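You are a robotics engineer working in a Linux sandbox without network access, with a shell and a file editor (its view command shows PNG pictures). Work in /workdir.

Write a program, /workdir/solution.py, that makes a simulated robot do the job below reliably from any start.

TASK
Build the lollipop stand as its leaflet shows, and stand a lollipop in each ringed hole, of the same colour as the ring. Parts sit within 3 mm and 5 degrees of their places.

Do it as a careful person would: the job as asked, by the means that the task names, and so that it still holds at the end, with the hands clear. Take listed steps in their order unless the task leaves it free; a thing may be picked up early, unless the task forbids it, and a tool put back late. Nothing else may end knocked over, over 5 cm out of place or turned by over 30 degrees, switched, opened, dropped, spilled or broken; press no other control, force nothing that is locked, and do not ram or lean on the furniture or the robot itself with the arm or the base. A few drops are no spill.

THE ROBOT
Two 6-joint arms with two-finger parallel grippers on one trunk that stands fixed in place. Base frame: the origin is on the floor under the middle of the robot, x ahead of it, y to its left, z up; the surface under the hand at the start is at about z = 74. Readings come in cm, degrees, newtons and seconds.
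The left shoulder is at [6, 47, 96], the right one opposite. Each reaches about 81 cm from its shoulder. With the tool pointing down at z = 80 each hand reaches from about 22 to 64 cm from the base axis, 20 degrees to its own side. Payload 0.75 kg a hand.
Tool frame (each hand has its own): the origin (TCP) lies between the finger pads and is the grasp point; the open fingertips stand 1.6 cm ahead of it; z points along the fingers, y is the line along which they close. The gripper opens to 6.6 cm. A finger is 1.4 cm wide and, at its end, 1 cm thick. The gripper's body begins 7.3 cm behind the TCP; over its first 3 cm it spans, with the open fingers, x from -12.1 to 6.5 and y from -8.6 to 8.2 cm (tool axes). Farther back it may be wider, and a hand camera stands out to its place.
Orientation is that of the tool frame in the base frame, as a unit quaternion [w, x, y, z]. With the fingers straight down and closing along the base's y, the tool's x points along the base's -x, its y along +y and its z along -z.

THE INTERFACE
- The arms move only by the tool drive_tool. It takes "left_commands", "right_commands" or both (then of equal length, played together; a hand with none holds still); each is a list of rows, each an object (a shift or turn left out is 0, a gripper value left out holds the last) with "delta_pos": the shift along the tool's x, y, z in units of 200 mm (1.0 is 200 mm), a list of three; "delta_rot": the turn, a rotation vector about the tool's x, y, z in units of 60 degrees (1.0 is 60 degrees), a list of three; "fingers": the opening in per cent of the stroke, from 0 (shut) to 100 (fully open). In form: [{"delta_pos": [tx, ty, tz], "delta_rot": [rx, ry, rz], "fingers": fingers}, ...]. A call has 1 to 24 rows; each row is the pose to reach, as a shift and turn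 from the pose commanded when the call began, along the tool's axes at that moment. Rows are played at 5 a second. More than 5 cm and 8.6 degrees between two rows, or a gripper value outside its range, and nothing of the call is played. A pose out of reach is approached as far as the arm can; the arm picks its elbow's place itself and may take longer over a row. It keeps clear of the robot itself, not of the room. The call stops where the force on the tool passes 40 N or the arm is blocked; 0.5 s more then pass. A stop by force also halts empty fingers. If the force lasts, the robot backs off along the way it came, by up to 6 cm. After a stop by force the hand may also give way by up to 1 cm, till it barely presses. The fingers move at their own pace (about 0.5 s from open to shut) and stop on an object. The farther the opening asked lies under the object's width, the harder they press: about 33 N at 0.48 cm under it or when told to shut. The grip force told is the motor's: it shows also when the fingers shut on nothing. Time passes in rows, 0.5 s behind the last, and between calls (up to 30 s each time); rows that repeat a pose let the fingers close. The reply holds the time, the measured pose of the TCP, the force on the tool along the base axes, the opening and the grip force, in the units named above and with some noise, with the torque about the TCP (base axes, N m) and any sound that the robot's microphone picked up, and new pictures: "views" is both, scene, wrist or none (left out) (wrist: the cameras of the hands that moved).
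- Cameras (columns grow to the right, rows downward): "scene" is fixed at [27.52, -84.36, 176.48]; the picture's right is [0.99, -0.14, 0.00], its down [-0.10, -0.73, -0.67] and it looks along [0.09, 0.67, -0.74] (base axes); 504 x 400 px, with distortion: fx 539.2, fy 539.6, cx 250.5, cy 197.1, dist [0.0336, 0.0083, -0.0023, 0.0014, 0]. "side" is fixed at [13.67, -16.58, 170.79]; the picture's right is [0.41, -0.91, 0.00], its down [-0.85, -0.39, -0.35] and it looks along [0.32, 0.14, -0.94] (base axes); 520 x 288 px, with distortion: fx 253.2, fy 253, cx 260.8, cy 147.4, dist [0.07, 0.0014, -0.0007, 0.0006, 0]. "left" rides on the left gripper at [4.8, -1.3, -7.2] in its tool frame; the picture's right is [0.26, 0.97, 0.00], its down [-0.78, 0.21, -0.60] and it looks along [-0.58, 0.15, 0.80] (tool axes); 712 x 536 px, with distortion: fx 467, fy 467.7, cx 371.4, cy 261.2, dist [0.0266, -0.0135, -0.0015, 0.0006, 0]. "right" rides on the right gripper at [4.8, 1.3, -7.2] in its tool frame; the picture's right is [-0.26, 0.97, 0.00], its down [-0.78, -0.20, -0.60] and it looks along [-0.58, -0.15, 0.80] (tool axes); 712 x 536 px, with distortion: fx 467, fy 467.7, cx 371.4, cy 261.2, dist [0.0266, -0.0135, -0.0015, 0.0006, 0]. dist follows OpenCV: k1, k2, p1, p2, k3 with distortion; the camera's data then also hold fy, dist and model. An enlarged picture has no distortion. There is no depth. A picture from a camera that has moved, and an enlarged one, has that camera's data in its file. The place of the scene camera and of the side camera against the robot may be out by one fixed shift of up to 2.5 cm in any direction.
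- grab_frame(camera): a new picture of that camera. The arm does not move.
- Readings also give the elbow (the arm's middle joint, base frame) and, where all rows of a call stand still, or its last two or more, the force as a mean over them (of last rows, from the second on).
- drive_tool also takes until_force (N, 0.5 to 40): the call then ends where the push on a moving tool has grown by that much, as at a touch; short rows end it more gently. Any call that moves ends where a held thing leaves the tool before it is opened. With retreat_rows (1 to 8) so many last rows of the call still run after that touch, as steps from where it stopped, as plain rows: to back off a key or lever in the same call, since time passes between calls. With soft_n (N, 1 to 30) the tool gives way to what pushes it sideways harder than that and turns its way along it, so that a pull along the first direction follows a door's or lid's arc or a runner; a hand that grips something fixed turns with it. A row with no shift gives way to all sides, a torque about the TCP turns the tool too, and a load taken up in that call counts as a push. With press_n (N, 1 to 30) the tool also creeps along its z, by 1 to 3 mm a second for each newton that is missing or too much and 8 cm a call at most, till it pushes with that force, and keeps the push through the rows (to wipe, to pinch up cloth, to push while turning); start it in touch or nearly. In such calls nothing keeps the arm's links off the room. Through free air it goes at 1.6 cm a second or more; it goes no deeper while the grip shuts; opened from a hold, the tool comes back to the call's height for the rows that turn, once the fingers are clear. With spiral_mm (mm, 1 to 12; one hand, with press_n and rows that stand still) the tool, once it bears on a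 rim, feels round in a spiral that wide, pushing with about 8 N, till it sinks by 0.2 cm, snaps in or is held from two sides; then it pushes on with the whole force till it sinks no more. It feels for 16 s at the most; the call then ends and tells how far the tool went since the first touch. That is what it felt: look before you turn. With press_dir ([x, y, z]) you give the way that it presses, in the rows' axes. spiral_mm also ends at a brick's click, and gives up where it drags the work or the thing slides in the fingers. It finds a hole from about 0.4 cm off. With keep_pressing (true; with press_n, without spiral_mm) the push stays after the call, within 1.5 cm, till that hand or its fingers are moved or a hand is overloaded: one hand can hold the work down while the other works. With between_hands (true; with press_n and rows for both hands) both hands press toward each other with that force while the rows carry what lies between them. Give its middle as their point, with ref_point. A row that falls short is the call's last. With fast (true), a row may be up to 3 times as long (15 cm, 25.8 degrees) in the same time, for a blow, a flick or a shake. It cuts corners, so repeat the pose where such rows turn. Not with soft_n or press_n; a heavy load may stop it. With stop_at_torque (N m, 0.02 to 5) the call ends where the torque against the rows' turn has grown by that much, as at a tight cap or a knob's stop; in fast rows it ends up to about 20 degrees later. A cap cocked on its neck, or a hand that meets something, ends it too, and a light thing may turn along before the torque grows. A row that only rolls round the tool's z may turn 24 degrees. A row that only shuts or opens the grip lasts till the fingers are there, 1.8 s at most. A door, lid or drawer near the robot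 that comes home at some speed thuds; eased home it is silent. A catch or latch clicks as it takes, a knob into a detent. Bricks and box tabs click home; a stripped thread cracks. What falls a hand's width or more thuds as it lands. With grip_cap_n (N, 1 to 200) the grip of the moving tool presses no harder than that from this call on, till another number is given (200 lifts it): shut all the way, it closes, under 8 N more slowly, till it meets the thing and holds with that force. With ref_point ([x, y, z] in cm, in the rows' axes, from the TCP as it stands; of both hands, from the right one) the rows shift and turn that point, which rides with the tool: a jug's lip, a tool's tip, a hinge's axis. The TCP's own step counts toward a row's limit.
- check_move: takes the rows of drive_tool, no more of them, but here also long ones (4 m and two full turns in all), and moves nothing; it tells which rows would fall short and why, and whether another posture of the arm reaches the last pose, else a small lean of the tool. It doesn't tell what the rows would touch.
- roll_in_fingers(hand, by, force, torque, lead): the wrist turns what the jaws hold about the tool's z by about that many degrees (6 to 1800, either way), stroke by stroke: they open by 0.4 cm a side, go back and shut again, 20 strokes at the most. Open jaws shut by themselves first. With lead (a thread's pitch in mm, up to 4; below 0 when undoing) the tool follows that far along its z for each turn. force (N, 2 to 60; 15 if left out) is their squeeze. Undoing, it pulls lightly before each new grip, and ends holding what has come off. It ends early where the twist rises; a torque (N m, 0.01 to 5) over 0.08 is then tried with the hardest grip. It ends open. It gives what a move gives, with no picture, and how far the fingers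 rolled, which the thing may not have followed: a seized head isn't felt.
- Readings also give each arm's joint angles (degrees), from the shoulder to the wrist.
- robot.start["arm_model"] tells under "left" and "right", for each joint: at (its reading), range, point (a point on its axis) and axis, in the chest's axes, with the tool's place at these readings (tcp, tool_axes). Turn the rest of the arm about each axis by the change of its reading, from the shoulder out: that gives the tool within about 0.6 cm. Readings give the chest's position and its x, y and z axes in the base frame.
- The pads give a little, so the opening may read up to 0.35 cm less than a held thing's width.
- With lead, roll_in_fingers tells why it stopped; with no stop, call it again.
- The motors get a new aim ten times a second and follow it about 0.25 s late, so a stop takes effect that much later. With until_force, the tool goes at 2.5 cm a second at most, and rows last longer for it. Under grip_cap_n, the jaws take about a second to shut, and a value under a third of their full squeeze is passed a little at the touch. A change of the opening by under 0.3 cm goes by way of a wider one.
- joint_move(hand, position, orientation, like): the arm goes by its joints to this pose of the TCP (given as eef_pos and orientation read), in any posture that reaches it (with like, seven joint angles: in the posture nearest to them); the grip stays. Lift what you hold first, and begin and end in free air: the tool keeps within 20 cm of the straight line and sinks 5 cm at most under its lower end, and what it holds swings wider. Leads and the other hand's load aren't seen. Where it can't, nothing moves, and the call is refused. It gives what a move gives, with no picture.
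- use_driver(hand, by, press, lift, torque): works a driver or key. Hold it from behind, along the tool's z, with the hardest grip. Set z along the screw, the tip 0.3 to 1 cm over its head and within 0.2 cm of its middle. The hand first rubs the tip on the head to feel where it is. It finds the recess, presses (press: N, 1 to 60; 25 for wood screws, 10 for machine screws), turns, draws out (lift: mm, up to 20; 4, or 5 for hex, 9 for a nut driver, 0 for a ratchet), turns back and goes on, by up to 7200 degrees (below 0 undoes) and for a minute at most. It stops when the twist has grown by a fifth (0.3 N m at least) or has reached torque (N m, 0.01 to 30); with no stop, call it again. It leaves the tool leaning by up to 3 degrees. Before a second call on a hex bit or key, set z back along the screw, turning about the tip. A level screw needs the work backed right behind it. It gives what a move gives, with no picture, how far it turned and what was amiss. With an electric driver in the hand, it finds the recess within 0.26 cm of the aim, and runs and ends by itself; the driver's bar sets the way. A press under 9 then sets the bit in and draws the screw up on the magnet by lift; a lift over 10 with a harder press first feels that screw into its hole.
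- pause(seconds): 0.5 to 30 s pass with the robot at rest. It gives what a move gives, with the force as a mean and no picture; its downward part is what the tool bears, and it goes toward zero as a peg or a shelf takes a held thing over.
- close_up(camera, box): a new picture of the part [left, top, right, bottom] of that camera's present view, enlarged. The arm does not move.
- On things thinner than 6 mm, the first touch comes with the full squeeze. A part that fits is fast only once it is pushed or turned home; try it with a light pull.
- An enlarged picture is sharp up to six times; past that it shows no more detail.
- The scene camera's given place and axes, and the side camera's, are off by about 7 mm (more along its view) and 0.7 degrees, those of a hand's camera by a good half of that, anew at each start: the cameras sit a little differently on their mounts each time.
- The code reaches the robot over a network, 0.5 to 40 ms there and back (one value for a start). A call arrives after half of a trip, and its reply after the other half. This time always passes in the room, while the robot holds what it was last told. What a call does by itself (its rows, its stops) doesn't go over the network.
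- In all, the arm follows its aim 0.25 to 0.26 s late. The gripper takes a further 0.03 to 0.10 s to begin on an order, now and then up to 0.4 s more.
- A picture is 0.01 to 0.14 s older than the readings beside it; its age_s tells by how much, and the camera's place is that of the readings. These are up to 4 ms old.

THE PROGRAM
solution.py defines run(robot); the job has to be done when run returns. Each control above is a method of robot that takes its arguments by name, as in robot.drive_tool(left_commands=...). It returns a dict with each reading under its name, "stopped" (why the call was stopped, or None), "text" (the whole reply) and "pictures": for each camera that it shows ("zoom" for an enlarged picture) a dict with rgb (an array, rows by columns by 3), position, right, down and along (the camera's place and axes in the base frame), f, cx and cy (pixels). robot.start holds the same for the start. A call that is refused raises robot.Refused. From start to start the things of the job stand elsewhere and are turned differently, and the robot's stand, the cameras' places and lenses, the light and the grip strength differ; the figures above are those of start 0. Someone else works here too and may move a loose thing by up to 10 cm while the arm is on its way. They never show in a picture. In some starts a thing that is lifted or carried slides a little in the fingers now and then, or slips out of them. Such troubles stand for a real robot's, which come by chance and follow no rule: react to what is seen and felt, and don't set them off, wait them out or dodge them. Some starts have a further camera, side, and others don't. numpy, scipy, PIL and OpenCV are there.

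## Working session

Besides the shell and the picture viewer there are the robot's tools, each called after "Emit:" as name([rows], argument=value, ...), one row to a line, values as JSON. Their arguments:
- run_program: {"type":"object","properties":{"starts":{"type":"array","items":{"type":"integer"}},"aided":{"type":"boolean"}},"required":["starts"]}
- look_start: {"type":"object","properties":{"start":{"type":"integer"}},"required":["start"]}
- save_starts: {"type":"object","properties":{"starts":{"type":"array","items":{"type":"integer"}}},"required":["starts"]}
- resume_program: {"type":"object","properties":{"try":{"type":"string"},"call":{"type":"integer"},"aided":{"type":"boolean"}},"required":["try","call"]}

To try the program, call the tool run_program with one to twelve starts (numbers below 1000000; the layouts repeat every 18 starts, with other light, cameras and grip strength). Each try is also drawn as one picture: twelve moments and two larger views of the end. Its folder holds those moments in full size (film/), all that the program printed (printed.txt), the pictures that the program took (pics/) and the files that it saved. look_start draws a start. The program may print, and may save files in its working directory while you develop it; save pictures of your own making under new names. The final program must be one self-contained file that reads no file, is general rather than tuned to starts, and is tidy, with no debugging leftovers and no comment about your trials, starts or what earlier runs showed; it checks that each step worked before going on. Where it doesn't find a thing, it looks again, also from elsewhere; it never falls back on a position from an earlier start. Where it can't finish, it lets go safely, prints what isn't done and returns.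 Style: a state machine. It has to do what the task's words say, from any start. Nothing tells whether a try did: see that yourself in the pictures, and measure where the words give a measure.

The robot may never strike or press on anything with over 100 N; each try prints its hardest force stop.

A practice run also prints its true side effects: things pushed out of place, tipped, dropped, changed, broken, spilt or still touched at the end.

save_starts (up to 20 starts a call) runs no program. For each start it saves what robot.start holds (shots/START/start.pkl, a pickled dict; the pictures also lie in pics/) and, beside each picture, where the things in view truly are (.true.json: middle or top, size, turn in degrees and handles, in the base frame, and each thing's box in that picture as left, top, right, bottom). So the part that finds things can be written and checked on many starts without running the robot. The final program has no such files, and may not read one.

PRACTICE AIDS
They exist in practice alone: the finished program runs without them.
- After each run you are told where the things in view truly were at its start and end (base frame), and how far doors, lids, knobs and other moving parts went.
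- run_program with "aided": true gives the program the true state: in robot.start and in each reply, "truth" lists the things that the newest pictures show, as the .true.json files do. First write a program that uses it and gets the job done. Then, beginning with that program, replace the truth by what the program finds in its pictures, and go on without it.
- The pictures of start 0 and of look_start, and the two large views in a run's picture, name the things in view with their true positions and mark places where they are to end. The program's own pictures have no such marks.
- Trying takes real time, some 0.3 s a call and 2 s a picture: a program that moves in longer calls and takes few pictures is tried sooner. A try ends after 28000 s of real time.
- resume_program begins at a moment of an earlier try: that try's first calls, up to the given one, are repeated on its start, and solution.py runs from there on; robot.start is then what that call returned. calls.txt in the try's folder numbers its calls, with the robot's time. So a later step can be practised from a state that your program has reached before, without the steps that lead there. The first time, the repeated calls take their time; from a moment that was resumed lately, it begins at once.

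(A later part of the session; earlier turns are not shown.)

```bash
cd /workdir; cat src/d_vision.py src/e_parts.py
```

```text
# ---------------------------------------------------------------- pictures

# hue, hue tolerance, and least and most saturation of each colour
TINTS = {
    'red': (-2, 15, 0.36, 2), 'orange': (25, 13, 0.44, 2), 'yellow': (49, 14, 0.36, 2),
    'green': (120, 40, 0.18, 2), 'blue': (210, 24, 0.28, 2), 'purple': (263, 26, 0.24, 2),
    'pink': (-28, 18, 0.16, 2), 'brown': (18, 14, 0.22, 0.48), 'wood': (28, 16, 0.22, 0.62),
    'print': (22, 32, 0.40, 2),
}


def hue_saturation(rgb):
    a = rgb[..., 0] - (rgb[..., 1] + rgb[..., 2]) / 2
    b = (rgb[..., 1] - rgb[..., 2]) * 0.866
    return np.degrees(np.arctan2(b, a)), np.hypot(a, b) / (rgb.max(-1) + 12)


def likeness(hue, saturation, colour):
    """How much pixels look like a colour, from 0 to 1."""
    middle, tolerance, least, most = TINTS[colour]
    by_hue = np.clip(2.5 - 2 * np.abs(wrap(hue - middle)) / tolerance, 0, 1)
    return by_hue * np.clip(0.5 + np.minimum(1.5 * (saturation / least - 1), 8 * (most - saturation)), 0, 1)


def white_balance(rgb):
    """Channel gains that turn the bright, nearly colourless parts of a picture grey."""
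    pixels = np.asarray(rgb, np.float32)[::4, ::4].reshape(-1, 3)
    level = pixels.mean(1)
    pixels = pixels[(level > 0.6 * np.percentile(level, 90)) & (pixels.max(1) < 250)]
    gains = np.ones(3, np.float32)
    for limit in (0.3, 0.15, 0.1):
        grey = pixels[hue_saturation(pixels * gains)[1] < limit]
        if len(grey) > 50:
            gains = np.median(grey.mean(1, keepdims=True) / (grey + 1), axis=0).astype(np.float32)
    return gains / gains.mean()


def told_pose(picture):
    axes = np.column_stack([picture['right'], picture['down'], picture['along']])
    return pose(Rotation.from_matrix(axes).as_matrix(), picture['position'])


def finger_corners(side, gap):
    """Corners of one finger's hull in the tool frame."""
    sections = ((1.6, 0.5, 0.0, 0.2), (-3.6, 2.5, 0.45, 2.45), (-4.8, 3.0, 0.0, 2.5))
    return np.array([(sx * half, side * (gap / 2 + y), z)
                     for z, half, *ys in sections for y in ys for sx in (-1, 1)])


class View:
    """A picture with its lens and the camera's pose; a hand's view also knows where its fingers are."""

    def __init__(self, picture, at, gains=None, mount=None, gap=None):
        gains = white_balance(picture['rgb']) if gains is None else gains
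        self.rgb = cv2.GaussianBlur(np.asarray(picture['rgb'], np.float32) * gains, (0, 0), 0.7)
        self.height, self.width = self.rgb.shape[:2]
        self.focal = np.array([picture['f'], picture.get('fy', picture['f'])])
        self.centre = np.array([picture['cx'], picture['cy']])
        self.dist = np.asarray(picture.get('dist', np.zeros(5)), float)
        self.at, self.mount, self.gap = at, mount, gap
        self.arm = self.joints = self.tint = None
        self.clear = np.zeros((self.height, self.width), np.uint8)
        self.clear[3:-3, 3:-3] = 1
        if mount is not None:
            for side in (-1, 1):
                self.hide(self.pixels(apply(inv(mount), finger_corners(side, gap))), 4)

    def hide(self, pixels, margin):
        hull = cv2.convexHull(np.round(pixels).astype(np.int32))
        cv2.fillConvexPoly(self.clear, hull, 0)
        cv2.polylines(self.clear, [hull], True, 0, 2 * margin)

    def pixels(self, points):
        """Projects points given in the camera's frame."""
        xy = np.clip(points[..., :2] / np.maximum(points[..., 2:], 0.2), -6, 6)
        x, y = xy[..., 0], xy[..., 1]
        k1, k2, p1, p2, k3 = self.dist
        r2 = np.minimum(x * x + y * y, 1.5)
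        radial = 1 + r2 * (k1 + r2 * (k2 + r2 * k3))
        u = x * radial + 2 * p1 * x * y + p2 * (r2 + 2 * x * x)
        v = y * radial + 2 * p2 * x * y + p1 * (r2 + 2 * y * y)
        return np.stack([u, v], -1) * self.focal + self.centre

    def local(self, T):
        return inv(self.at) @ T

    def project(self, points):
        return self.pixels(apply(inv(self.at), points))

    def rays(self, pixels):
        K = np.array([[self.focal[0], 0, self.centre[0]], [0, self.focal[1], self.centre[1]], [0, 0, 1]])
        xy = cv2.undistortPoints(np.asarray(pixels, float).reshape(-1, 1, 2), K, self.dist).reshape(-1, 2)
        rays = np.column_stack([xy, np.ones(len(xy))]) @ self.at[:3, :3].T
        return (rays / np.linalg.norm(rays, axis=1, keepdims=True)).reshape(np.shape(pixels)[:-1] + (3,))

    def on_level(self, pixels, z):
        """Where the pixels' rays meet the level plane at height z."""
        rays, eye = self.rays(pixels), self.at[:3, 3]
        return eye + rays * ((z - eye[2]) / np.minimum(rays[..., 2:], -0.02))

    def sample(self, pixels):
        """Colours at the pixels, and whether each is in plain view."""
        shape = pixels.shape[:-1]
        grid = pixels.reshape(shape[0], -1, 2).astype(np.float32)
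        colours = cv2.remap(self.rgb, grid, None, cv2.INTER_LINEAR, borderMode=cv2.BORDER_REPLICATE)
        seen = cv2.remap(self.clear, grid, None, cv2.INTER_NEAREST)
        return colours.reshape(shape + (3,)), seen.reshape(shape) > 0

    def colours_at(self, points):
        """Colours of points in the room, and whether each is in plain view."""
        local = apply(inv(self.at), points)
        colours, seen = self.sample(self.pixels(local))
        return colours, seen & (local[..., 2] > 1)

    def shows(self, points, slant=90):
        return self.colours_at(points)[1] & (angle_between(self.at[:3, 3] - points, UP) < slant)

    def mask(self, colour):
        """The pixels of a colour, in a picture of half the size."""
        if self.tint is None:
            self.tint = hue_saturation(self.rgb[::2, ::2])
        return ((likeness(*self.tint, colour) > 0.5) & (self.clear[::2, ::2] > 0)).astype(np.uint8)


# ---------------------------------------------------------------- fitting outlines to pictures

@dataclass
class Edge:
    """Points along a part of a thing's outline; the cue tells how its inner side looks."""
    name: str
    cue: str
    points: np.ndarray
    along: np.ndarray
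    outward: np.ndarray

    def without(self, dropped):
        return Edge(self.name, self.cue, self.points[~dropped], self.along[~dropped], self.outward[~dropped])


def line_edge(name, cue, a, b, outward, count):
    a, b = np.asarray(a, float), np.asarray(b, float)
    points = a + (np.arange(count)[:, None] + 0.5) / count * (b - a)
    return Edge(name, cue, points, np.tile(unit(b - a), (count, 1)), np.tile(outward, (count, 1)))


def arc_edge(name, cue, centre, radius, count, axes=np.eye(3), span=(0, 360)):
    angles = np.radians(span[0] + (np.arange(count)[:, None] + 0.5) / count * (span[1] - span[0]))
    radial = np.cos(angles) * axes[:, 0] + np.sin(angles) * axes[:, 1]
    return Edge(name, cue, centre + radius * radial, np.cross(axes[:, 2], radial), radial)


def stands_out(inner, outer, cue):
    """How well two colours suit the two sides of an edge, up to 1. A 'plain' thing may be lighter or darker."""
    if cue in TINTS:
        return likeness(*hue_saturation(inner), cue) - likeness(*hue_saturation(outer), cue)
    ratios = np.log((inner + 25) / (outer + 25))
    if cue == 'light':
        return np.minimum(4 * ratios.mean(-1), 1)
    plain = np.clip(3 - 10 * hue_saturation(inner)[1], 0, 1) * np.clip(inner.mean(-1) / 25 - 2, 0, 1)
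    return plain * np.minimum(np.maximum(7 * ratios.max(-1), -4 * ratios.min(-1)), 1)


def seek_edge(view, T, edge, reach):
    """Looks for an edge across its projection: pixels found, their normals, and which were seen and found."""
    points = apply(T, edge.points)
    pixels = view.pixels(points)
    along = view.pixels(points + 0.01 * edge.along @ T[:3, :3].T) - pixels
    outward = view.pixels(points + 0.01 * edge.outward @ T[:3, :3].T) - pixels
    normals = along[:, ::-1] * [1, -1] / (np.linalg.norm(along, axis=1, keepdims=True) + 1e-9)
    normals *= np.where(np.sum(normals * outward, 1) < 0, -1, 1)[:, None]
    steps = np.arange(-round(2 * reach) - 6, round(2 * reach) + 7) / 2
    colours, clear = view.sample(pixels[:, None] + steps[:, None] * normals[:, None])
    offsets = steps[6:-6]
    drop = stands_out(colours[:, 3:-9], colours[:, 9:-3], edge.cue) * (clear[:, 3:-9] & clear[:, 9:-3])
    best = np.argmax(drop * (1 - 0.4 * (offsets / reach) ** 2), 1)
    rows = np.arange(len(best))
    contrast = np.linalg.norm(colours[:, 2:] - colours[:, :-2], axis=2)
    near = best[:, None] + 5 + np.arange(-3, 4)
    peak = near[rows, np.argmax(contrast[rows[:, None], near], 1)]
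    a, b, c = (contrast[rows, peak + k] for k in (-1, 0, 1))
    offset = steps[peak + 1] + 0.5 * np.clip(0.5 * (a - c) / np.minimum(a - 2 * b + c, -1e-6), -1, 1)
    seen = clear[:, len(steps) // 2] & (points[:, 2] > 1)
    return pixels + offset[:, None] * normals, normals, seen, seen & (drop[rows, best] > 0.22)


@dataclass
class Fit:
    """A fitted pose, its information matrix and, for each named edge, the points in all, seen and matched."""
    pose: np.ndarray
    information: np.ndarray
    counts: dict

    def total(self, names):
        rows = [row for name, row in self.counts.items() if not names or name in names]
        return np.sum(rows, axis=0) if rows else np.zeros(3)

    def matched(self, *names):
        return int(self.total(names)[2])

    def share(self, *names):
        _, seen, matched = self.total(names)
        return matched / max(seen, 1)


NOT_FOUND = Fit(None, None, {})


def doubt(turn, move, about=np.eye(4)):
    """The covariance of a pose that may be out by `turn` and `move` in a frame that is given relative to it."""
    R, p = about[:3, :3], about[:3, 3]
    spreads = np.block([[R, np.zeros((3, 3))], [np.radians(np.cross(p, R.T).T), R]])
    spreads = spreads * np.r_[np.broadcast_to(turn, 3), np.broadcast_to(move, 3)]
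    return spreads @ spreads.T


def fit_outline(outline, views, guess, covariance, reaches, slack=2.0, start=None):
    """Moves a thing from a guessed pose, as far as its covariance allows, onto its edges in the views.

    outline(eye) lists its edges as seen from a point; reaches are the search widths in pixels, round by round.
    """
    prior = np.linalg.inv(covariance)
    T, information, counts = guess if start is None else start, prior, {}
    for reach in reaches:
        finds = []
        for view in views:
            local = view.local(T)
            edges = [edge for edge in outline(inv(local)[:3, 3]) if len(edge.points)]
            names = np.concatenate([[edge.name] * len(edge.points) for edge in edges])
            points = np.concatenate([edge.points for edge in edges])
            sought = [np.concatenate(column) for column in zip(*(seek_edge(view, local, e, reach) for e in edges))]
            finds.append((view, names, points, *sought))
        scale = max(0.5 * slack, reach / 4)
        for _ in range(4):
            information, tallies = prior.copy(), []
            pull = -prior @ to_twist(inv(guess) @ T)
            for view, names, points, pixels, normals, seen, found in finds:
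                local = view.local(T)
                P = apply(local, points)
                miss = np.sum((view.pixels(P) - pixels) * normals, 1)
                n = normals * view.focal / P[:, 2:]
                n = np.column_stack([n, -np.sum(n * P[:, :2], 1) / P[:, 2]]) @ local[:3, :3]
                J = np.column_stack([np.radians(np.cross(points, n)), n])
                weights = found * 0.25 / (scale ** 2 + miss ** 2)
                information += J.T @ (J * weights[:, None])
                pull -= J.T @ (weights * miss)
                tallies.append((names, np.column_stack([np.ones(len(miss)), seen, found & (np.abs(miss) < slack)])))
            T = T @ from_twist(np.linalg.solve(information, pull))
        counts = {}
        for names, tally in tallies:
            for name in set(names):
                counts[name] = counts.get(name, 0) + tally[names == name].sum(0)
    return Fit(T, information, counts)


# ---------------------------------------------------------------- the parts

TABLE = 74.0
RING_RADIUS = 1.35
PAD = 0.65  # how far the middle of the finger pads lies ahead of the tool's origin
SPINS = pose(rz(np.arange(0, 360, 10)))


def rod_edges(name, cue, eye, radius, low, high, count, ends):
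    """The silhouette of a rod along z: its two sides and the named ends."""
    axes = rz(heading(eye))
    spread = math.degrees(math.acos(min(radius / max(norm(eye[:2]), 1e-6), 1)))
    edges = []
    for side in (-1, 1):
        outward = axes @ rz(side * spread)[:, 0]
        edges.append(line_edge(name, cue, radius * outward + low * UP, radius * outward + high * UP, outward, count))
    for z, sense in ((low, -1), (high, 1)):
        if z in ends:
            span = (spread, 360 - spread) if (eye[2] - z) * sense > 0 else (-spread, spread)
            edges.append(arc_edge(ends[z], cue, z * UP, radius, round(4 + 12 * radius), axes, span))
            edges[-1].outward = edges[-1].outward + sense * UP
    return edges


def passes_rod(eye, points, radius, low, high):
    """Whether the lines of sight to the points go through a rod along z."""
    rays = points - eye
    limits = np.sort((np.array([low, high]) - eye[2]) / (rays[:, 2:] + 1e-9), 1)
    nearest = -rays[:, :2] @ eye[:2] / (np.sum(rays[:, :2] ** 2, 1) + 1e-9)
    return norm(eye[:2] + rays[:, :2] * np.clip(nearest, *limits.T)[:, None]) < radius


def pitch(direction):
    """How far a direction in the tool frame is turned from the fingers toward the side that the camera looks at."""
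    return np.degrees(np.arctan2(-direction[..., 0], direction[..., 2]))


@dataclass
class Hold:
    """Where the pads take a part, its width there, how far they open for it, and how far they may be askew."""
    points: list
    width: float
    opening: float
    cost: float = 0.0
    skew: float = 3.5
    for_seat: bool = True

    @property
    def release(self):
        return self.width + 1.1

    def is_filled(self, gap):
        return max(self.width - 0.6, 0.08) < gap < self.width + 0.4


class Part:
    """A thing on the table: where it is, how it looks, the room that it takes and how it is held.

    `turns` leave it the same, and `resting` is how it lies on a level. It goes into its seat by `depth`,
    of which it may slide the last `drop` by itself.
    """
    blocks, holds, turns, depth, drop, resting = (), (), np.eye(4)[None], 0.0, 0.0, None
    pushes = ((1, 0), (2, 1.5), (5, 2))  # downward and wiggling forces with which it is coaxed home

    def __init__(self, name):
        self.name, self.pose = name, None

    def skew(self, closing):
        """How far a closing line, given in the part's frame, is from square to its faces."""
        return 90 - np.abs(90 - angle_between(closing, (1, 0, 0)))

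    def grips(self, at, hold):
        """Its poses in the tool frame for all the ways to take it with a level closing line."""
        level_axis = at[:3, np.argmin(np.abs(at[2, :2]))]
        R = tool_axes(*grid(heading(level_axis) + np.arange(0, 360, 10), np.arange(-72, 73, 4), [180]))
        R = np.swapaxes(R, 1, 2) @ at[:3, :3]
        R = R[self.skew(R[:, 1]) < hold.skew]
        return np.concatenate([pose(R, PAD * UP - R @ point) for point in np.array(hold.points)])

    def refit(self, views, guess, covariance, hinge):
        """Fits the part near a guess; it may have swung about the z axis of a hinge."""
        swings = range(-18, 19, 6)
        fits = [fit_outline(self.outline, views, guess, covariance, (16, 10, 6, 4, 3), start=start)
                for start in hinge @ pose(rz(swings)) @ inv(hinge) @ guess]
        return fits[np.argmax([fit.matched() - 0.15 * abs(swing) for fit, swing in zip(fits, swings)])]

    def solids(self, at=None):
        return [block(self.pose if at is None else at, *sizes) for sizes in self.blocks]

    def spheres(self):
        """Spheres (x, y, z, radius) that stand for the part while it is carried."""
        rows = []
        for *spans, radius in self.blocks:
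            size = max(radius, 0.7)
            inset = size - radius
            steps = [np.linspace(a + inset, b - inset, math.ceil((b - a) / 2.5) + 1) if b - a > 2 * inset
                     else [(a + b) / 2] for a, b in spans]
            rows += [(*point, size) for point in itertools.product(*steps)]
        return np.array(rows)


class Board(Part):
    """A drilled board; its frame lies in the middle of the top, x toward the back, y to the left."""
    size, rings, holes = (), {}, ()

    def __init__(self, name):
        super().__init__(name)
        x, y = self.size[0] / 2, self.size[1] / 2
        self.blocks = (((-x, x), (-y, y), (-self.size[2], 0), 0.0),)
        self.edges = [arc_edge(colour, colour, np.r_[xy, 0], RING_RADIUS, 36) for colour, xy in self.rings.items()]
        for s in (-1, 1):
            self.edges.append(line_edge('rim', 'light', (s * x, -y, 0), (s * x, y, 0), (s, 0, 0), 40))
            self.edges.append(line_edge('rim', 'light', (-x, s * y, 0), (x, s * y, 0), (0, s, 0), round(4 * x)))

    def outline(self, eye):
        return self.edges

    def is_seen(self, fit):
        return (fit.matched(*self.rings) > 40 and fit.share(*self.rings) > 0.5
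                and fit.matched('rim') > 20 and fit.share('rim') > 0.4)


class Base(Board):
    size = (12.0, 22.0, 2.6)
    rings = {'orange': (-3.7, -7.5), 'green': (-3.7, -2.5), 'yellow': (-3.7, 2.5), 'red': (-3.7, 7.5)}
    holes = ((3.5, 8.6), (3.5, -8.6))


class Shelf(Board):
    size = (4.8, 20.4, 1.8)
    rings = {'pink': (-0.8, -5.0), 'blue': (-0.8, 0.0), 'purple': (-0.8, 5.0)}
    holes = ((0.0, 8.6), (0.0, -8.6))
    slot = (1.5, 0.0)
    depth, resting = 1.5, shift(z=1.8)
    holds = [Hold([(0, y, -0.55) for y in (0, -2.5, 2.5, -5, 5)], 4.8, opening, cost)
             for opening, cost in ((6.4, 0), (5.5, 1.5))]

    def grip_cost(self, held):
        return (norm(held[:, :3, 3] - PAD * UP) / 3.5) ** 2 + (pitch(-held[:, :3, 2]) / 50) ** 2


class Rod(Part):
    """A part that is round about its z axis."""
    turns = SPINS

    def skew(self, closing):
        return np.abs(90 - angle_between(closing, UP))


class Post(Rod):
    """A rod with a pin at each end; its frame lies in its middle, z along it."""
    radius, half, pin_radius, pin = 1.0, 3.5, 0.5, 1.5
    blocks = (((0, 0), (0, 0), (-2.8, 2.8), 1.05), ((0, 0), (0, 0), (-4.6, 4.6), 0.5))
    depth, resting, turns = 1.5, pose(ry(90), UP), np.concatenate([SPINS, SPINS @ pose(rx(180))])
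    holds = [Hold([(0, 0, 2.0), (0, 0, -2.0)], 2.0, opening, cost) for opening, cost in ((3.7, 0), (2.7, 1.5))]

    def grip_cost(self, held):
        return ((pitch(held[:, :3, 3] - PAD * UP) - 20) / 70) ** 2

    def outline(self, eye):
        end = self.half + self.pin - 0.05
        body = rod_edges('body', 'wood', eye, self.radius, -self.half, self.half, 24,
                         {-self.half: 'shoulder', self.half: 'shoulder'})
        pins = rod_edges('pin', 'wood', eye, self.pin_radius, self.half, end, 6, {end: 'pin'})
        pins += rod_edges('pin', 'wood', eye, self.pin_radius, -end, -self.half, 6, {-end: 'pin'})
        return ([edge.without(passes_rod(eye, edge.points, self.pin_radius + 0.1, -end, end)) for edge in body]
                + [edge.without(passes_rod(eye, edge.points, self.radius + 0.1, -self.half, self.half))
                   for edge in pins])

    def is_seen(self, fit):
        return fit.matched() > 25 and fit.share() > 0.45


class Sign(Part):
    """A printed panel with a tab below; its frame lies in the middle of the panel's lower edge, x toward the back."""
    half_width, height, half_tab, tab, half_thickness = 7.0, 10.6, 3.0, 1.7, 0.15
    blocks = (((0, 0), (-6.9, 6.9), (0.1, 10.5), 0.15), ((0, 0), (-2.9, 2.9), (-1.6, 0), 0.15))
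    depth, holds = 1.45, [Hold([(0, y, 8.6) for y in (0, -2.5, 2.5, -5, 5)], 0.3, 2.6)]

    def grip_cost(self, held):
        return ((pitch(-held[:, :3, 2]) - 20) / 70) ** 2 + (apply(inv(held), [PAD * UP])[:, 0, 1] / 4) ** 2

    def outline(self, eye):
        w, h, t, d = self.half_width, self.height, self.half_tab, -self.tab
        lines = [('top', (-w, h), (w, h), (0, 1), 40), ('tab', (-t, d), (t, d), (0, -1), 18)]
        for s in (-1, 1):
            lines += [('side', (s * w, 0), (s * w, h), (s, 0), 30), ('foot', (s * t, 0), (s * w, 0), (0, -1), 12),
                      ('tab', (s * t, d), (s * t, 0), (s, 0), 5)]
        edges = []
        for name, a, b, outward, count in lines:
            facing = (eye[1:] - a) @ outward > 0
            x = self.half_thickness * np.sign(eye[0]) * (-1 if facing else 1)
            edges.append(line_edge(name, 'print', (x, *a), (x, *b), (x, *outward), count))
        return edges

    def is_seen(self, fit):
        return fit.matched() > 40 and fit.share('top', 'side', 'foot') > 0.4


class Lollipop(Rod):
    """Its frame lies in the middle of the head, z pointing away from the stick."""
    radius, stick_radius, neck, length = 1.36, 0.19, 2.6, 7.5
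    blocks = (((0, 0), (0, 0), (0, 0), 1.35), ((0, 0), (0, 0), (-7.3, -2), 0.25))
    depth, drop, resting, pushes = 1.45, 0.3, pose(ry(-81.2), 1.35 * UP), ((0, 0), (0, 1))
    holds = [Hold([(0, 0, 0)], 2.64, 4.3, 0, 42), Hold([(0, 0, 0)], 2.64, 3.3, 1.5, 42),
             Hold([(0.3, 0, -3.5), (0.5, 0, -4.6)], 0.38, 1.5, 2.5, for_seat=False)]

    def __init__(self, colour):
        super().__init__(colour + ' lollipop')
        self.colour = colour

    def grip_cost(self, held):
        """The hand's own camera has to see the tip, between the fingers and past the head."""
        angle, skew = pitch(-held[:, :3, 2]), np.abs(held[:, 1, 2])
        return np.where((angle > 58) & (angle < 100) & (skew < 0.2), ((angle - 74) / 16) ** 2 + (skew / 0.15) ** 2, np.inf)

    def head_outline(self, eye):
        share = min(self.radius ** 2 / (eye @ eye), 0.9)
        return [arc_edge('head', self.colour, eye * share, self.radius * math.sqrt(1 - share), 48,
                         turn_onto(UP, unit(eye)))]

    def outline(self, eye):
        head = self.head_outline(eye)[0]
        stick = rod_edges('stick', 'plain', eye, self.stick_radius, -self.length, -self.neck - 0.2, 20,
                          {-self.length: 'tip'})
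        return [head.without(head.points[:, 2] < -0.8 * self.radius),
                *(edge.without(self.is_covered(eye, edge.points)) for edge in stick)]

    def is_covered(self, eye, points):
        """Whether the head or the wrapper's neck lies on the lines of sight to the points."""
        behind_head = norm(np.cross(unit(points - eye), eye)) < self.radius + 0.05
        return behind_head | passes_rod(eye, points, 0.5, -self.neck, -1)

    def stick_evidence(self, views, head, directions, margin):
        """How well the pictures show a coloured neck and a stick that goes from the head in each direction."""
        steps = np.r_[1.8, 2.2, np.linspace(3.0, 7.0, 9), [self.length] * 3]
        beyond = np.r_[np.zeros(12), margin, 2 * margin]
        weights = np.array([[1, 1] + [0] * 12, [0, 0] + [1] * 9 + [2, -2, -1]]).T
        total, count = np.array([0.5, 0]), np.array([1, 3])
        for view in views:
            eye = view.at[:3, 3]
            points = head + directions[:, None] * steps[:, None]
            across = unit(np.cross(directions, head - eye))[:, None]
            points += np.cross(unit(points - eye), across) * beyond[:, None]
            (middle, seen), *sides = (view.colours_at(points + k * margin * across) for k in (0, -1, 1))
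            evidence = np.clip(np.minimum(*(stands_out(middle, side, 'plain') for side, _ in sides)), 0, 1)
            evidence[:, :2] = likeness(*hue_saturation(middle[:, :2]), self.colour)
            seen &= norm(np.cross(unit(points - eye), head - eye)) > self.radius + 0.1
            total = total + (evidence * seen) @ weights
            count = count + seen @ np.maximum(weights, 0)
        neck, stick = (total / count).T
        return stick * (0.3 + neck)

    def refit(self, views, guess, covariance, hinge):
        head = fit_outline(self.head_outline, views, guess, covariance, (28, 16, 9, 5, 3)).pose[:3, 3]
        stick = -guess[:3, 2]
        across = unit(np.cross(hinge[:3, 2], stick))
        swing, sway = grid(np.arange(-36, 36.1, 0.75), np.arange(-8, 8.1, 0.5))
        directions = (rz(swing) @ ry(sway))[..., 0] @ np.array([stick, across, np.cross(stick, across)])
        scores = self.stick_evidence(views, head, directions, 0.33) - (swing / 120) ** 2 - (sway / 25) ** 2
        guess = pose(turn_onto(stick, directions[np.argmax(scores)]) @ guess[:3, :3], head)
        return fit_outline(self.outline, views, guess, doubt((2, 2, 0.01), 0.04), (5, 4, 3))

    def is_seen(self, fit):
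        return fit.matched('head') > 12 and max(fit.share('head'), fit.share('stick')) > 0.45
```

```bash
cd /workdir; cat src/f_arm.py
```

```text
# ---------------------------------------------------------------- an arm

FULL_GAP = 6.6
APPROACH, LIFT = 5.0, 4.0
NO_LOAD = np.zeros((0, 4))
# joint travel that surely gets a joint through its friction, and how far a moving joint trails its command
JOINT_SLACK = np.array([0.8, 1.4, 1.2, 1.0, 0.9, 1.0])
JOINT_TRAIL = np.array([0.22, 0.5, 0.5, 0.25, 0.35, 0.45])
JOINT_SAG = np.array([0.0, 0.35, -0.1, 0.0, 0.0, 0.0])
# how far each joint gives way, in degrees for a newton metre
JOINT_GIVE = np.array([1.0, 0.25, 0.25, 1.0, 1.2, 2.0])
# how far the joints' zeros, the arm's mounting and the camera's mounting may be out
ERROR_SPREAD = np.r_[[3.0] * 6, 0.4, 0.4, 0.01, [0.4] * 3, [0.4] * 3, [0.4] * 3]


class Setback(Exception):
    """A step did not work."""


class Arm:
    """One arm with its gripper and camera. Joint angles are as read; poses are the calibrated, true ones."""

    def __init__(self, robot, name):
        start = robot.start
        self.robot, self.name = robot, name
        self.side = 1 if name == 'left' else -1
        self.geometry = start['arm_model'][name], np.array(start['chest position'])
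        self.nominal = Chain(*self.geometry)
        self.take(start)
        self.command, self.in_step = self.read, True
        self.told_camera = inv(self.nominal.tool(self.read)) @ told_pose(self.picture)
        self.calibrate(np.zeros(len(ERROR_SPREAD)))
        self.gains = white_balance(self.picture['rgb'])
        self.lens = View(self.picture, np.eye(4), self.gains, self.camera, FULL_GAP)
        self.trail, self.lead = np.zeros((2, 6)), np.zeros(6)
        self.load = NO_LOAD

    def calibrate(self, errors):
        self.errors = errors
        self.chain = Chain(*self.geometry, errors[:12])
        self.camera = from_twist(errors[12:]) @ self.told_camera

    def take(self, reply):
        w, x, y, z = reply[self.name + '_orientation']
        told = pose(Rotation.from_quat([x, y, z, w]).as_matrix(), reply[self.name + '_eef_pos'])
        self.read = self.nominal.joints(told)
        self.gap = reply[self.name + '_finger_gap']
        self.picture = reply['pictures'].get(self.name) if reply.get('pictures') else None

    @property
    def tool(self):
        return self.chain.tool(self.read)

    def view(self):
        if self.picture is None:
            self.picture = self.robot.grab_frame(camera=self.name)['pictures'][self.name]
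        view = View(self.picture, self.tool @ self.camera, self.gains, self.camera, self.gap)
        view.arm, view.joints, self.picture = self.name, self.read, None
        return view

    # -- what it can reach

    def strain(self, q):
        """How awkward a posture is: 0 at ease, infinite beyond what the arm does well."""
        room = np.minimum(q - self.chain.low, self.chain.high - q).min(-1)
        elbow, wrist = q[..., 2] - self.chain.bend, q[..., 4]
        margins = np.stack([(room - 5) / 15, (elbow - 20) / 35, (wrist - 12) / 20, (108 - wrist) / 15], -1)
        strain = np.sum(np.maximum(1 - margins, 0) ** 2, -1)
        return np.where(np.all(margins > 0, -1), strain, np.inf)

    def spheres(self, q, gap=None, load=None):
        """Centres and radii of spheres that fill the arm and what it holds."""
        elbow, wrist, T = self.chain.links(q)
        hand = np.vstack([hand_spheres(self.gap if gap is None else gap), self.load if load is None else load])
        links = [wrist + t * (elbow - wrist) for t in (0.15, 0.3, 0.45, 0.6, 0.8, 1.0)]
        links += [elbow + t * (self.chain.shoulder - elbow) for t in (0.2, 0.4, 0.6)]
        centres = np.concatenate([apply(T, hand[:, :3]), np.stack(links, -2)], -2)
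        return centres, np.r_[hand[:, 3], [4.5] * len(links)]

    def solid(self, q=None):
        """The arm as an obstacle to the other one."""
        return Cloud(*self.spheres(self.read if q is None else q))

    def rate(self, poses, solids, gap=None, load=None):
        """Joint angles, strain and clearance for tool poses."""
        q = self.chain.joints(poses)
        strain = self.strain(q)
        room = np.full(strain.shape, -np.inf)
        within = np.isfinite(strain)
        if within.any():
            room[within] = clearance(*self.spheres(q[within], gap, load), solids)
        return q, strain, room

    def access(self, poses, solids, gap):
        """The cost of using tool poses, coming along the fingers and going straight up; infinite where it can't."""
        costs = np.zeros(poses.shape[:-2])
        for weight, back, up in ((1, 0, 0), (0.3, APPROACH, 0), (0.3, 0, LIFT), (0.1, APPROACH / 2, 0)):
            left = np.isfinite(costs)
            _, strain, room = self.rate(shift(z=up) @ poses[left] @ shift(z=-back), solids, gap, NO_LOAD)
            costs[left] += weight * np.where(room > 0.1, strain + 2 * np.clip(1 - room, 0, 1) ** 2, np.inf)
        return costs

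    def cheapest(self, poses, costs, solids, gap):
        """The least sum of the given cost and that of access, and the index of the pose that has it."""
        bounds = (costs + self.strain(self.chain.joints(poses))).ravel()
        order, best = np.argsort(bounds), (np.inf, 0)
        for first in range(0, min(len(order), 6000), 150):
            batch = order[first:first + 150]
            if not bounds[batch[0]] < best[0]:
                break
            sums = costs.ravel()[batch] + self.access(poses.reshape(-1, 4, 4)[batch], solids, gap)
            best = min(best, (sums.min(), batch[np.argmin(sums)]))
        return best[0], np.unravel_index(best[1], costs.shape)

    # -- moving

    def divide(self, path, step=4.2, turn=7.5):
        """The joint path after its first point, cut into pieces short enough for a row."""
        pieces = []
        for a, b in zip(path, path[1:]):
            count = 1
            while True:
                T = self.nominal.tool(np.linspace(a, b, count + 1))
                twists = to_twist(inv(T[:-1]) @ T[1:])
                excess = max(norm(twists[:, :3]).max() / turn, norm(twists[:, 3:]).max() / step,
                             np.abs(b - a).max() / count / 12)
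                if excess <= 1:
                    break
                count = math.ceil(count * excess)
            pieces.extend(np.linspace(a, b, count + 1)[1:])
        return np.array(pieces)

    def play(self, path, gap=None, look=False):
        """Commands the joints along a path; a stop on the way is a setback."""
        steps = self.divide([self.command, *path])
        for first in range(0, len(steps), 24):
            part = steps[first:first + 24]
            twists = to_twist(inv(self.nominal.tool(self.command)) @ self.nominal.tool(part))
            rows = [{'delta_pos': (x[3:] / 20).tolist(), 'delta_rot': (x[:3] / 60).tolist()} for x in twists]
            if gap is not None:
                rows[0]['fingers'] = float(np.clip(100 * gap / FULL_GAP, 0, 100))
            views = 'wrist' if look and first + 24 >= len(steps) else 'none'
            reply = self.call(self.robot.drive_tool, **{self.name + '_commands': rows}, views=views)
            stopped = reply['stopped'] or (np.abs(part[-1] - self.read).max() > 12 and 'it fell short')
            self.command = part[-1]
            if stopped or 'out of reach' in reply['text']:
                self.command, self.in_step = self.read, False
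            if stopped:
                raise Setback(f'the {self.name} arm stopped ({stopped})')

    def call(self, control, **arguments):
        try:
            reply = control(**arguments)
        except self.robot.Refused as refusal:
            raise Setback(f'a move of the {self.name} arm was refused ({refusal})') from None
        self.take(reply)
        return reply

    def set_gap(self, gap):
        self.play([self.command] * 2, gap)

    def get_in_step(self):
        """After a stop the commanded pose is uncertain; a joint move sets it to the measured one."""
        T = self.nominal.tool(self.read)
        x, y, z, w = Rotation.from_matrix(T[:3, :3]).as_quat()
        self.command = self.read
        self.call(self.robot.joint_move, hand=self.name, position=T[:3, 3].tolist(), orientation=[w, x, y, z])
        self.in_step = True

    def route(self, goal, solids, gap):
        """A joint path to the goal that keeps clear of the solids, lifting the hand on the way where needed."""
        def is_clear(path):
            q = np.vstack([path[0], self.divide(path, 2.0, 6.0)])
            centres, radii = self.spheres(q, gap)
            room = clearance(centres, radii, solids)
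            way = np.r_[0, np.cumsum(norm(np.diff(centres[:, 0], axis=0)))]
            needed = np.minimum(np.minimum(room[0] + 0.15 * way, room[-1] + 0.15 * (way[-1] - way)) - 0.4, 2.5)
            within = np.all((q[1:] > self.chain.low + 2) & (q[1:] < self.chain.high - 2))
            return within and np.all(room > needed) and q[1:, 4].min() > 8

        def lifted(q, height):
            raised = self.chain.joints(shift(z=height) @ self.chain.tool(q))
            near = np.isfinite(self.strain(raised)) and np.abs(raised - q).max() < 60
            return raised if near else q + height * np.array([0, -1.3, 0.4, 0, 0, 0])

        start, chance = self.command, np.random.default_rng(0)
        if is_clear([start, goal]):
            return [goal]
        for a, b in sorted(itertools.product((0, 4, 9, 16, 25), repeat=2), key=sum)[1:]:
            path = [start, lifted(start, a), lifted(goal, b), goal]
            if is_clear(path):
                return path[1:]
        for _ in range(150):
            a, b = lifted(start, chance.uniform(0, 20)), lifted(goal, chance.uniform(0, 20))
            middle = (a + b) / 2 + chance.normal([0, -20, 10, 0, 0, 0], [15, 12, 15, 20, 10, 30])
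            if is_clear([start, a, middle, b, goal]):
                return [a, middle, b, goal]
        raise Setback(f'the {self.name} arm has no clear way')

    def travel(self, goal, solids, gap=None, look=False):
        """Goes to a posture through free air, easing off at the end."""
        wider = max(self.gap, gap or 0)
        path = [q - JOINT_SAG for q in self.route(goal, solids, wider)]
        steps = self.divide([self.command, *path])
        last = steps[-1] - (steps[-2] if len(steps) > 1 else self.command)
        self.play([*steps[:-1], *(steps[-1] - last * share for share in (0.35, 0.1, 0))], gap, look)
        if not self.in_step:
            self.get_in_step()
            self.play([goal - JOINT_SAG] * 2, look=look)

    def joints(self, T):
        q = self.chain.joints(T)
        if not np.all((q > self.chain.low + 1) & (q < self.chain.high - 1)) or q[..., 4].min() < 6:
            raise Setback(f'a pose is out of the reach of the {self.name} arm')
        return q

    def slide(self, T, look=False):
        """Moves the tool along a straight line; the joints' friction is allowed for, but nothing is corrected."""
        count = max(2, math.ceil(norm(T[:3, 3] - self.tool[:3, 3])))
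        q = self.joints(np.array([blend(self.tool, T, t) for t in np.linspace(0, 1, count + 1)]))
        if np.abs(np.diff(q, axis=0)).max() > 40:
            raise Setback(f'the wrist of the {self.name} arm would flip')
        lead = JOINT_TRAIL * np.clip((q[-1] - q[0]) / 0.5, -1, 1) - JOINT_SAG
        self.play([*(q[1:] + lead), q[-1] + lead], look=look)

    def arrive(self, T, back, learn=0.7, look=False):
        """Comes onto a pose from a little way back with every joint in motion, and learns how they trail."""
        goal = self.joints(T)
        way = self.joints(pose(p=back) @ T) - goal
        side = (way > -0.05).astype(int), np.arange(6)
        sense = 2 * side[0] - 1
        self.lead = self.trail[side] - sense * JOINT_TRAIL - JOINT_SAG
        shares = np.array([1, 1, 1, 0.6, 0.3, 0.1, 0])[:, None]
        self.play(goal + self.lead + (way + sense * JOINT_SLACK) * shares, look=look)
        self.trail[side] = np.clip(self.trail[side] + learn * (goal - self.read), -2.5, 2.5)

    def bear(self, T, forces, point):
        """Goes on from an arrival to a pose, and there bears on a point with one force after another."""
        goal = self.joints(T)
        moved = apply(self.chain.tool(goal + 0.01 * np.eye(6)) @ inv(T), [point])[:, 0] - point
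        torques = np.asarray(forces, float) @ moved.T / math.radians(0.01) / 100
        self.play(goal + self.lead + JOINT_GIVE * torques)

    def pictures(self, poses, points):
        """For each tool pose and point, whether it is in the picture beside the open fingers."""
        return self.lens.sample(self.lens.pixels(apply(inv(poses @ self.camera), points)))[1]

    def viewpoints(self, target, distance, leans, rolls=(0, 180)):
        """Tool poses from which the camera looks at the target."""
        ahead = heading(target - self.chain.shoulder)
        R = tool_axes(*grid(ahead + np.arange(-75, 76, 15), leans, rolls))
        sight = self.camera[:3, :3] @ unit([0, -0.12, 1])
        return pose(R, target - R @ (self.camera[:3, 3] + distance * sight))
```

```bash
cd /workdir; cat src/h_plan.py
```

```text
# ---------------------------------------------------------------- planning

WORLD = np.eye(4)
ROBOT_BODY = block(WORLD, (-30, 18), (-60, 60), (0, 83.5))
DETOUR = 5.0  # the cost of laying a part down on the way


def table_top(height):
    return block(WORLD, (10, 120), (-100, 100), (0, TABLE + height))


@dataclass(eq=False)
class Seat:
    """A place on a board, the points where the part goes in, the parts that may go there, and the one that is there."""
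    name: str
    board: Board
    place: np.ndarray
    mouths: list
    takers: list
    part: Part = None


@dataclass
class Take:
    """The ways in which an arm can take a part by a hold: the part's poses in the tool, and their costs."""
    arm: Arm
    part: Part
    hold: Hold
    helds: np.ndarray
    costs: np.ndarray

    def only(self, rows):
        return Take(self.arm, self.part, self.hold, self.helds[rows], self.costs[rows])


@dataclass(order=True)
class Move:
    """An arm takes a part, held at a pose in its tool, to a goal: into a seat or, without one, onto the table."""
    cost: float
    arm: Arm = field(default=None, compare=False)
    part: Part = field(default=None, compare=False)
    hold: Hold = field(default=None, compare=False)
    held: np.ndarray = field(default=None, compare=False)
    goal: np.ndarray = field(default=None, compare=False)
    seat: Seat = field(default=None, compare=False)


NO_MOVE = Move(np.inf)


def is_above_table(tools, gap):
    spheres = hand_spheres(gap)
    return np.min(apply(tools, spheres[:, :3])[..., 2] - spheres[:, 3], -1) > TABLE - 0.3


class Bench:
    """What is known of the things on the table, and the choice of the next move."""

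    def __init__(self, arms):
        self.arms = arms
        self.base, self.shelf, self.sign = base, shelf, sign = Base('base'), Shelf('shelf'), Sign('sign')
        self.posts = [Post('post'), Post('post')]
        lollipops = {colour: Lollipop(colour) for colour in (*shelf.rings, *base.rings, 'brown')}
        self.lollipops = list(lollipops.values())
        self.parts = [base, shelf, sign, *self.posts, *self.lollipops]
        pins = [(*xy, 2 * Post.half + Post.pin) for xy in base.holes]
        slot = [(shelf.slot[0], y, 0) for y in (-Sign.half_tab, Sign.half_tab)]
        self.steps = [
            [Seat('post', base, shift(*xy, Post.half), [(*xy, 0)], self.posts) for xy in base.holes],
            [Seat('shelf', base, shift(base.holes[0][0], 0, 2 * Post.half + shelf.size[2]), pins, [shelf])],
            [Seat('sign', shelf, shift(*shelf.slot, Sign.tab - Sign.depth), slot, [sign])],
            *([Seat(lollipops[colour].name, board, shift(*xy, Lollipop.length - Lollipop.depth), [(*xy, 0)],
                    [lollipops[colour]]) for colour, xy in board.rings.items()] for board in (shelf, base))]
        self.seats = [seat for step in self.steps for seat in step]
        self.table, self.clutter, self.marked = None, [], None
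        self.within_reach, self.failures = set(), []

    def is_loose(self, part):
        return part is not self.base and all(seat.part is not part for seat in self.seats)

    def is_at_hand(self, part):
        return part.pose is not None and self.is_loose(part)

    def missing(self):
        return [part for part in self.parts if part.pose is None]

    def home(self, seat):
        """Where a seat's part is to be, also while the shelf is not yet up."""
        if self.is_loose(seat.board):
            return self.home(self.steps[1][0]) @ seat.place
        return seat.board.pose @ seat.place

    def move_stand(self, board, seen):
        """Shifts the base and all that is built on it over the table, so that a board comes to where it was seen."""
        turn = rz(heading(seen[:3, 0]) - heading(board.pose[:3, 0]))
        change = pose(turn, (seen[:3, 3] - turn @ board.pose[:3, 3]) * [1, 1, 0])
        for part in self.parts:
            if not self.is_loose(part):
                part.pose = change @ part.pose
        return change

    def find_parts(self, views):
        """Maps the table and finds all that is loose on it."""
        self.table, self.clutter = TableMap(self.base.pose, views), []
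        for part in filter(self.is_loose, self.parts):
            part.pose = None

        def is_free(point):
            return clearance(point[None], 0, self.things()) > 0.3
        for part in self.missing():
            if part is self.shelf:
                fits = filter(None, (find_board(part, view, TABLE + part.size[2]) for view in views))
                part.pose = max(fits, key=Fit.matched, default=NOT_FOUND).pose
            elif part is self.sign:
                part.pose = find_sign(part, self.table).pose
            else:
                part.pose = (find_post if part in self.posts else find_lollipop)(part, self.table, is_free).pose
        self.clutter, self.marked = self.table.clutter(self.things())

    def is_home(self, seat, views):
        """Whether the views show a seat's part standing in it; if not, the seat counts as empty again."""
        part = seat.part
        mouth = pose(p=apply(seat.board.pose, seat.mouths).mean(0))
        fit = fit_outline(part.outline, views, part.pose, doubt(2, (0.1, 0.1, 0.5), inv(part.pose) @ mouth), (16, 10, 6, 4))
        off = to_twist(inv(mouth) @ fit.pose @ inv(part.pose) @ mouth)
        dev_print('     home?', part.name, off, part.is_seen(fit))
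        if not (part.is_seen(fit) and norm(off[:2]) < 6 and norm(off[3:5]) < 0.4 and off[5] < 0.45):
            seat.part = part.pose = None
        return seat.part is part

    def check_seats(self, views):
        """Checks the filled seats that bear nothing else; tells whether all of them are in order."""
        filled = [seat for seat in self.seats if seat.part]
        bearing = self.posts * (not self.is_loose(self.shelf)) + [seat.board for seat in filled]
        return all([self.is_home(seat, views) for seat in filled if seat.part not in bearing])

    def solids(self, *without, filled=()):
        return [ROBOT_BODY, table_top(-0.4), *self.things(*without, filled=filled)]

    def things(self, *without, filled=()):
        """All that is on the table, but for some parts, and as if some more seats were filled."""
        coming = [seat for seat in filled if seat.part is None]
        gone = [*without, *(part for seat in coming for part in seat.takers if self.is_loose(part))]
        solids = [s for part in self.parts if part.pose is not None and part not in gone for s in part.solids()]
        return self.clutter + solids + [s for seat in coming for s in seat.takers[0].solids(self.home(seat))]

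    def takes(self, part, solids, for_seat):
        """How each arm can take a part from where it is, by each of its holds."""
        for hold, arm in itertools.product(part.holds, self.arms):
            if hold.for_seat or not for_seat:
                helds = part.grips(part.pose, hold)
                lean = angle_between(helds[:, 2, :3] @ part.pose[:3, :3].T, -UP)
                take = Take(arm, part, hold, helds, hold.cost + (part.grip_cost(helds) if for_seat else (lean / 40) ** 2))
                take = take.only(np.isfinite(take.costs))
                for failed in self.failures:
                    if failed.part is part and failed.arm is arm:
                        take.costs += 1.5 * (norm(to_twist(inv(failed.held) @ take.helds) / [8, 8, 8, 1, 1, 1]) < 1.5)
                take.costs += arm.access(part.pose @ inv(take.helds), solids + part.solids(), hold.opening)
                if np.isfinite(take.costs).any():
                    yield take.only(np.isfinite(take.costs))

    def setting(self, take, seat, solids):
        """The best of these ways to hold a part, for bringing it into its seat."""
        order = np.argsort(take.costs)
        kinds = np.round(np.column_stack([12 * take.helds[order, :3, 2], take.helds[order, :3, 3]]))
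        if isinstance(take.part, Rod):
            take = take.only(order[np.unique(kinds, axis=0, return_index=True)[1]])
        goals = self.home(seat) @ take.part.turns
        costs = take.costs[:, None] + np.zeros(len(goals))
        cost, (i, j) = take.arm.cheapest(shift(z=take.part.drop) @ goals @ inv(take.helds)[:, None], costs,
                                         solids + take.part.solids(goals[0]), take.hold.release)
        return Move(cost, take.arm, take.part, take.hold, take.helds[i], goals[j], seat)

    def laying(self, take, spots, spot_costs):
        """The best of these ways to hold a part, for laying it down on one of the spots."""
        part = take.part
        tools = shift(z=TABLE) @ part.resting @ part.turns @ inv(take.helds)[:, None]
        tilts = np.abs(tools[..., 2, 1]) + (tools[..., 2, 2] > -0.3)
        pairs = np.arange(len(tools)), np.argmin(tilts, 1)
        rows = np.flatnonzero((tilts[pairs] < 0.1) & is_above_table(tools[pairs], take.hold.release))
        rows = rows[np.argsort(take.costs[rows])[:60]]
        if not len(rows) or not len(spots):
            return NO_MOVE
        goals = spots[:, None] @ part.turns[pairs[1][rows]]
        cost, (i, j) = take.arm.cheapest(goals @ inv(take.helds[rows]), spot_costs[:, None] + take.costs[rows],
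                                         self.solids(part), take.hold.release)
        return Move(cost + DETOUR, take.arm, part, take.hold, take.helds[rows[j]], goals[i, j])

    def letting_go(self, move):
        """The move that brings a held part, turned as it is, just above a bare place on the table."""
        arm, part = move.arm, move.part
        centres, radii = arm.spheres(arm.read)
        points = self.table.points[6:-6:4, 6:-6:4].reshape(-1, 3)
        points = points[clearance(points[:, None], 0, self.things(part) + [self.marked]) > 5]
        tools = pose(arm.tool[:3, :3], points + (arm.tool[2, 3] - np.min(centres[:, 2] - radii)) * UP)
        cost, (i,) = arm.cheapest(tools, norm(points - arm.tool[:3, 3]) / 40, self.solids(part), move.hold.release)
        return Move(cost, arm, part, move.hold, move.held, tools[i] @ move.held)

    def spots(self, part):
        """Poses in which a part could lie on bare table, and what the lack of room around each costs."""
        points = self.table.points[6:-6:5, 6:-6:5].reshape(-1, 1, 3)
        spots = (pose(rz(np.arange(0, 360, 20)), points) @ part.resting).reshape(-1, 4, 4)
        spheres = part.spheres()
        centres = apply(spots, spheres[:, :3])
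        room = clearance(centres, spheres[:, 3], self.things(part) + [self.marked])
        good = (room > 1.5) & self.table.covers(centres, 2).all(1)
        away = norm(spots[good, :2, 3] - self.base.pose[:2, 3]) / 40
        return spots[good], np.clip(4 - room[good], 0, 4) ** 2 / 8 + away ** 2

    def onward(self, part, seat, spots, solids):
        """For each spot, the cost of taking a part from there into its seat."""
        rest, hold = shift(z=TABLE) @ part.resting, part.holds[0]
        helds = part.grips(rest, hold)
        costs = np.where(is_above_table(rest @ inv(helds), hold.opening), part.grip_cost(helds), np.inf)
        best = np.full(len(spots), np.inf)
        for arm in self.arms:
            take = Take(arm, part, hold, helds, costs)
            for move in sorted(self.setting(take.only([i]), seat, solids) for i in np.argsort(costs)[:12])[:3]:
                if move < NO_MOVE:
                    best = np.minimum(best, move.cost + arm.access(spots @ inv(move.held), solids, hold.opening))
        return best

    def direct(self, part, seat, filled=()):
        """The best move of a part straight into its seat, once some more seats are filled."""
        solids = self.solids(part, filled=filled)
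        return min((self.setting(take, seat, solids) for take in self.takes(part, solids, True)), default=NO_MOVE)

    def staged(self, part, seat, filled=()):
        """The best move that lays a part where it can be taken well for its seat, once some more seats are filled."""
        if part.resting is None:
            return NO_MOVE
        spots, costs = self.spots(part)
        costs = costs + self.onward(part, seat, spots, self.solids(part, filled=filled))
        good = np.isfinite(costs)
        return min((self.laying(take, spots[good], costs[good]) for take in self.takes(part, self.solids(part), False)),
                   default=NO_MOVE)

    def best(self, part, seat, filled=()):
        move = self.direct(part, seat, filled)
        return move if move.cost < DETOUR else min(move, self.staged(part, seat, filled))

    def next_move(self):
        """The next move in the leaflet's order. Lollipops that the stand would shut in are first laid out."""
        empty = [seat for seat in self.seats if seat.part is None]
        stand = [seat for seat in empty if seat.takers[0] not in self.lollipops]
        for seat in empty[len(stand):] if stand else ():
            part = seat.takers[0]
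            if part.pose is not None and part not in self.within_reach:
                takes = self.takes(part, self.solids(part, filled=stand), False)
                if min((take.costs.min() for take in takes), default=np.inf) > 1.5 or self.is_behind(part):
                    move = self.staged(part, seat, stand)
                    if move < NO_MOVE:
                        self.within_reach.add(part)
                        return move
                else:
                    self.within_reach.add(part)
        step = next(step for step in self.steps if empty[0] in step)
        moves = (min((self.best(part, seat) for part in seat.takers if self.is_at_hand(part)), default=NO_MOVE)
                 for seat in step if seat.part is None)
        return next((move for move in moves if move < NO_MOVE), NO_MOVE)

    def is_behind(self, part):
        x, y, _ = apply(inv(self.base.pose), part.pose[:3, 3])
        return x > 0 and abs(y) < Base.size[1] / 2 + 5
```

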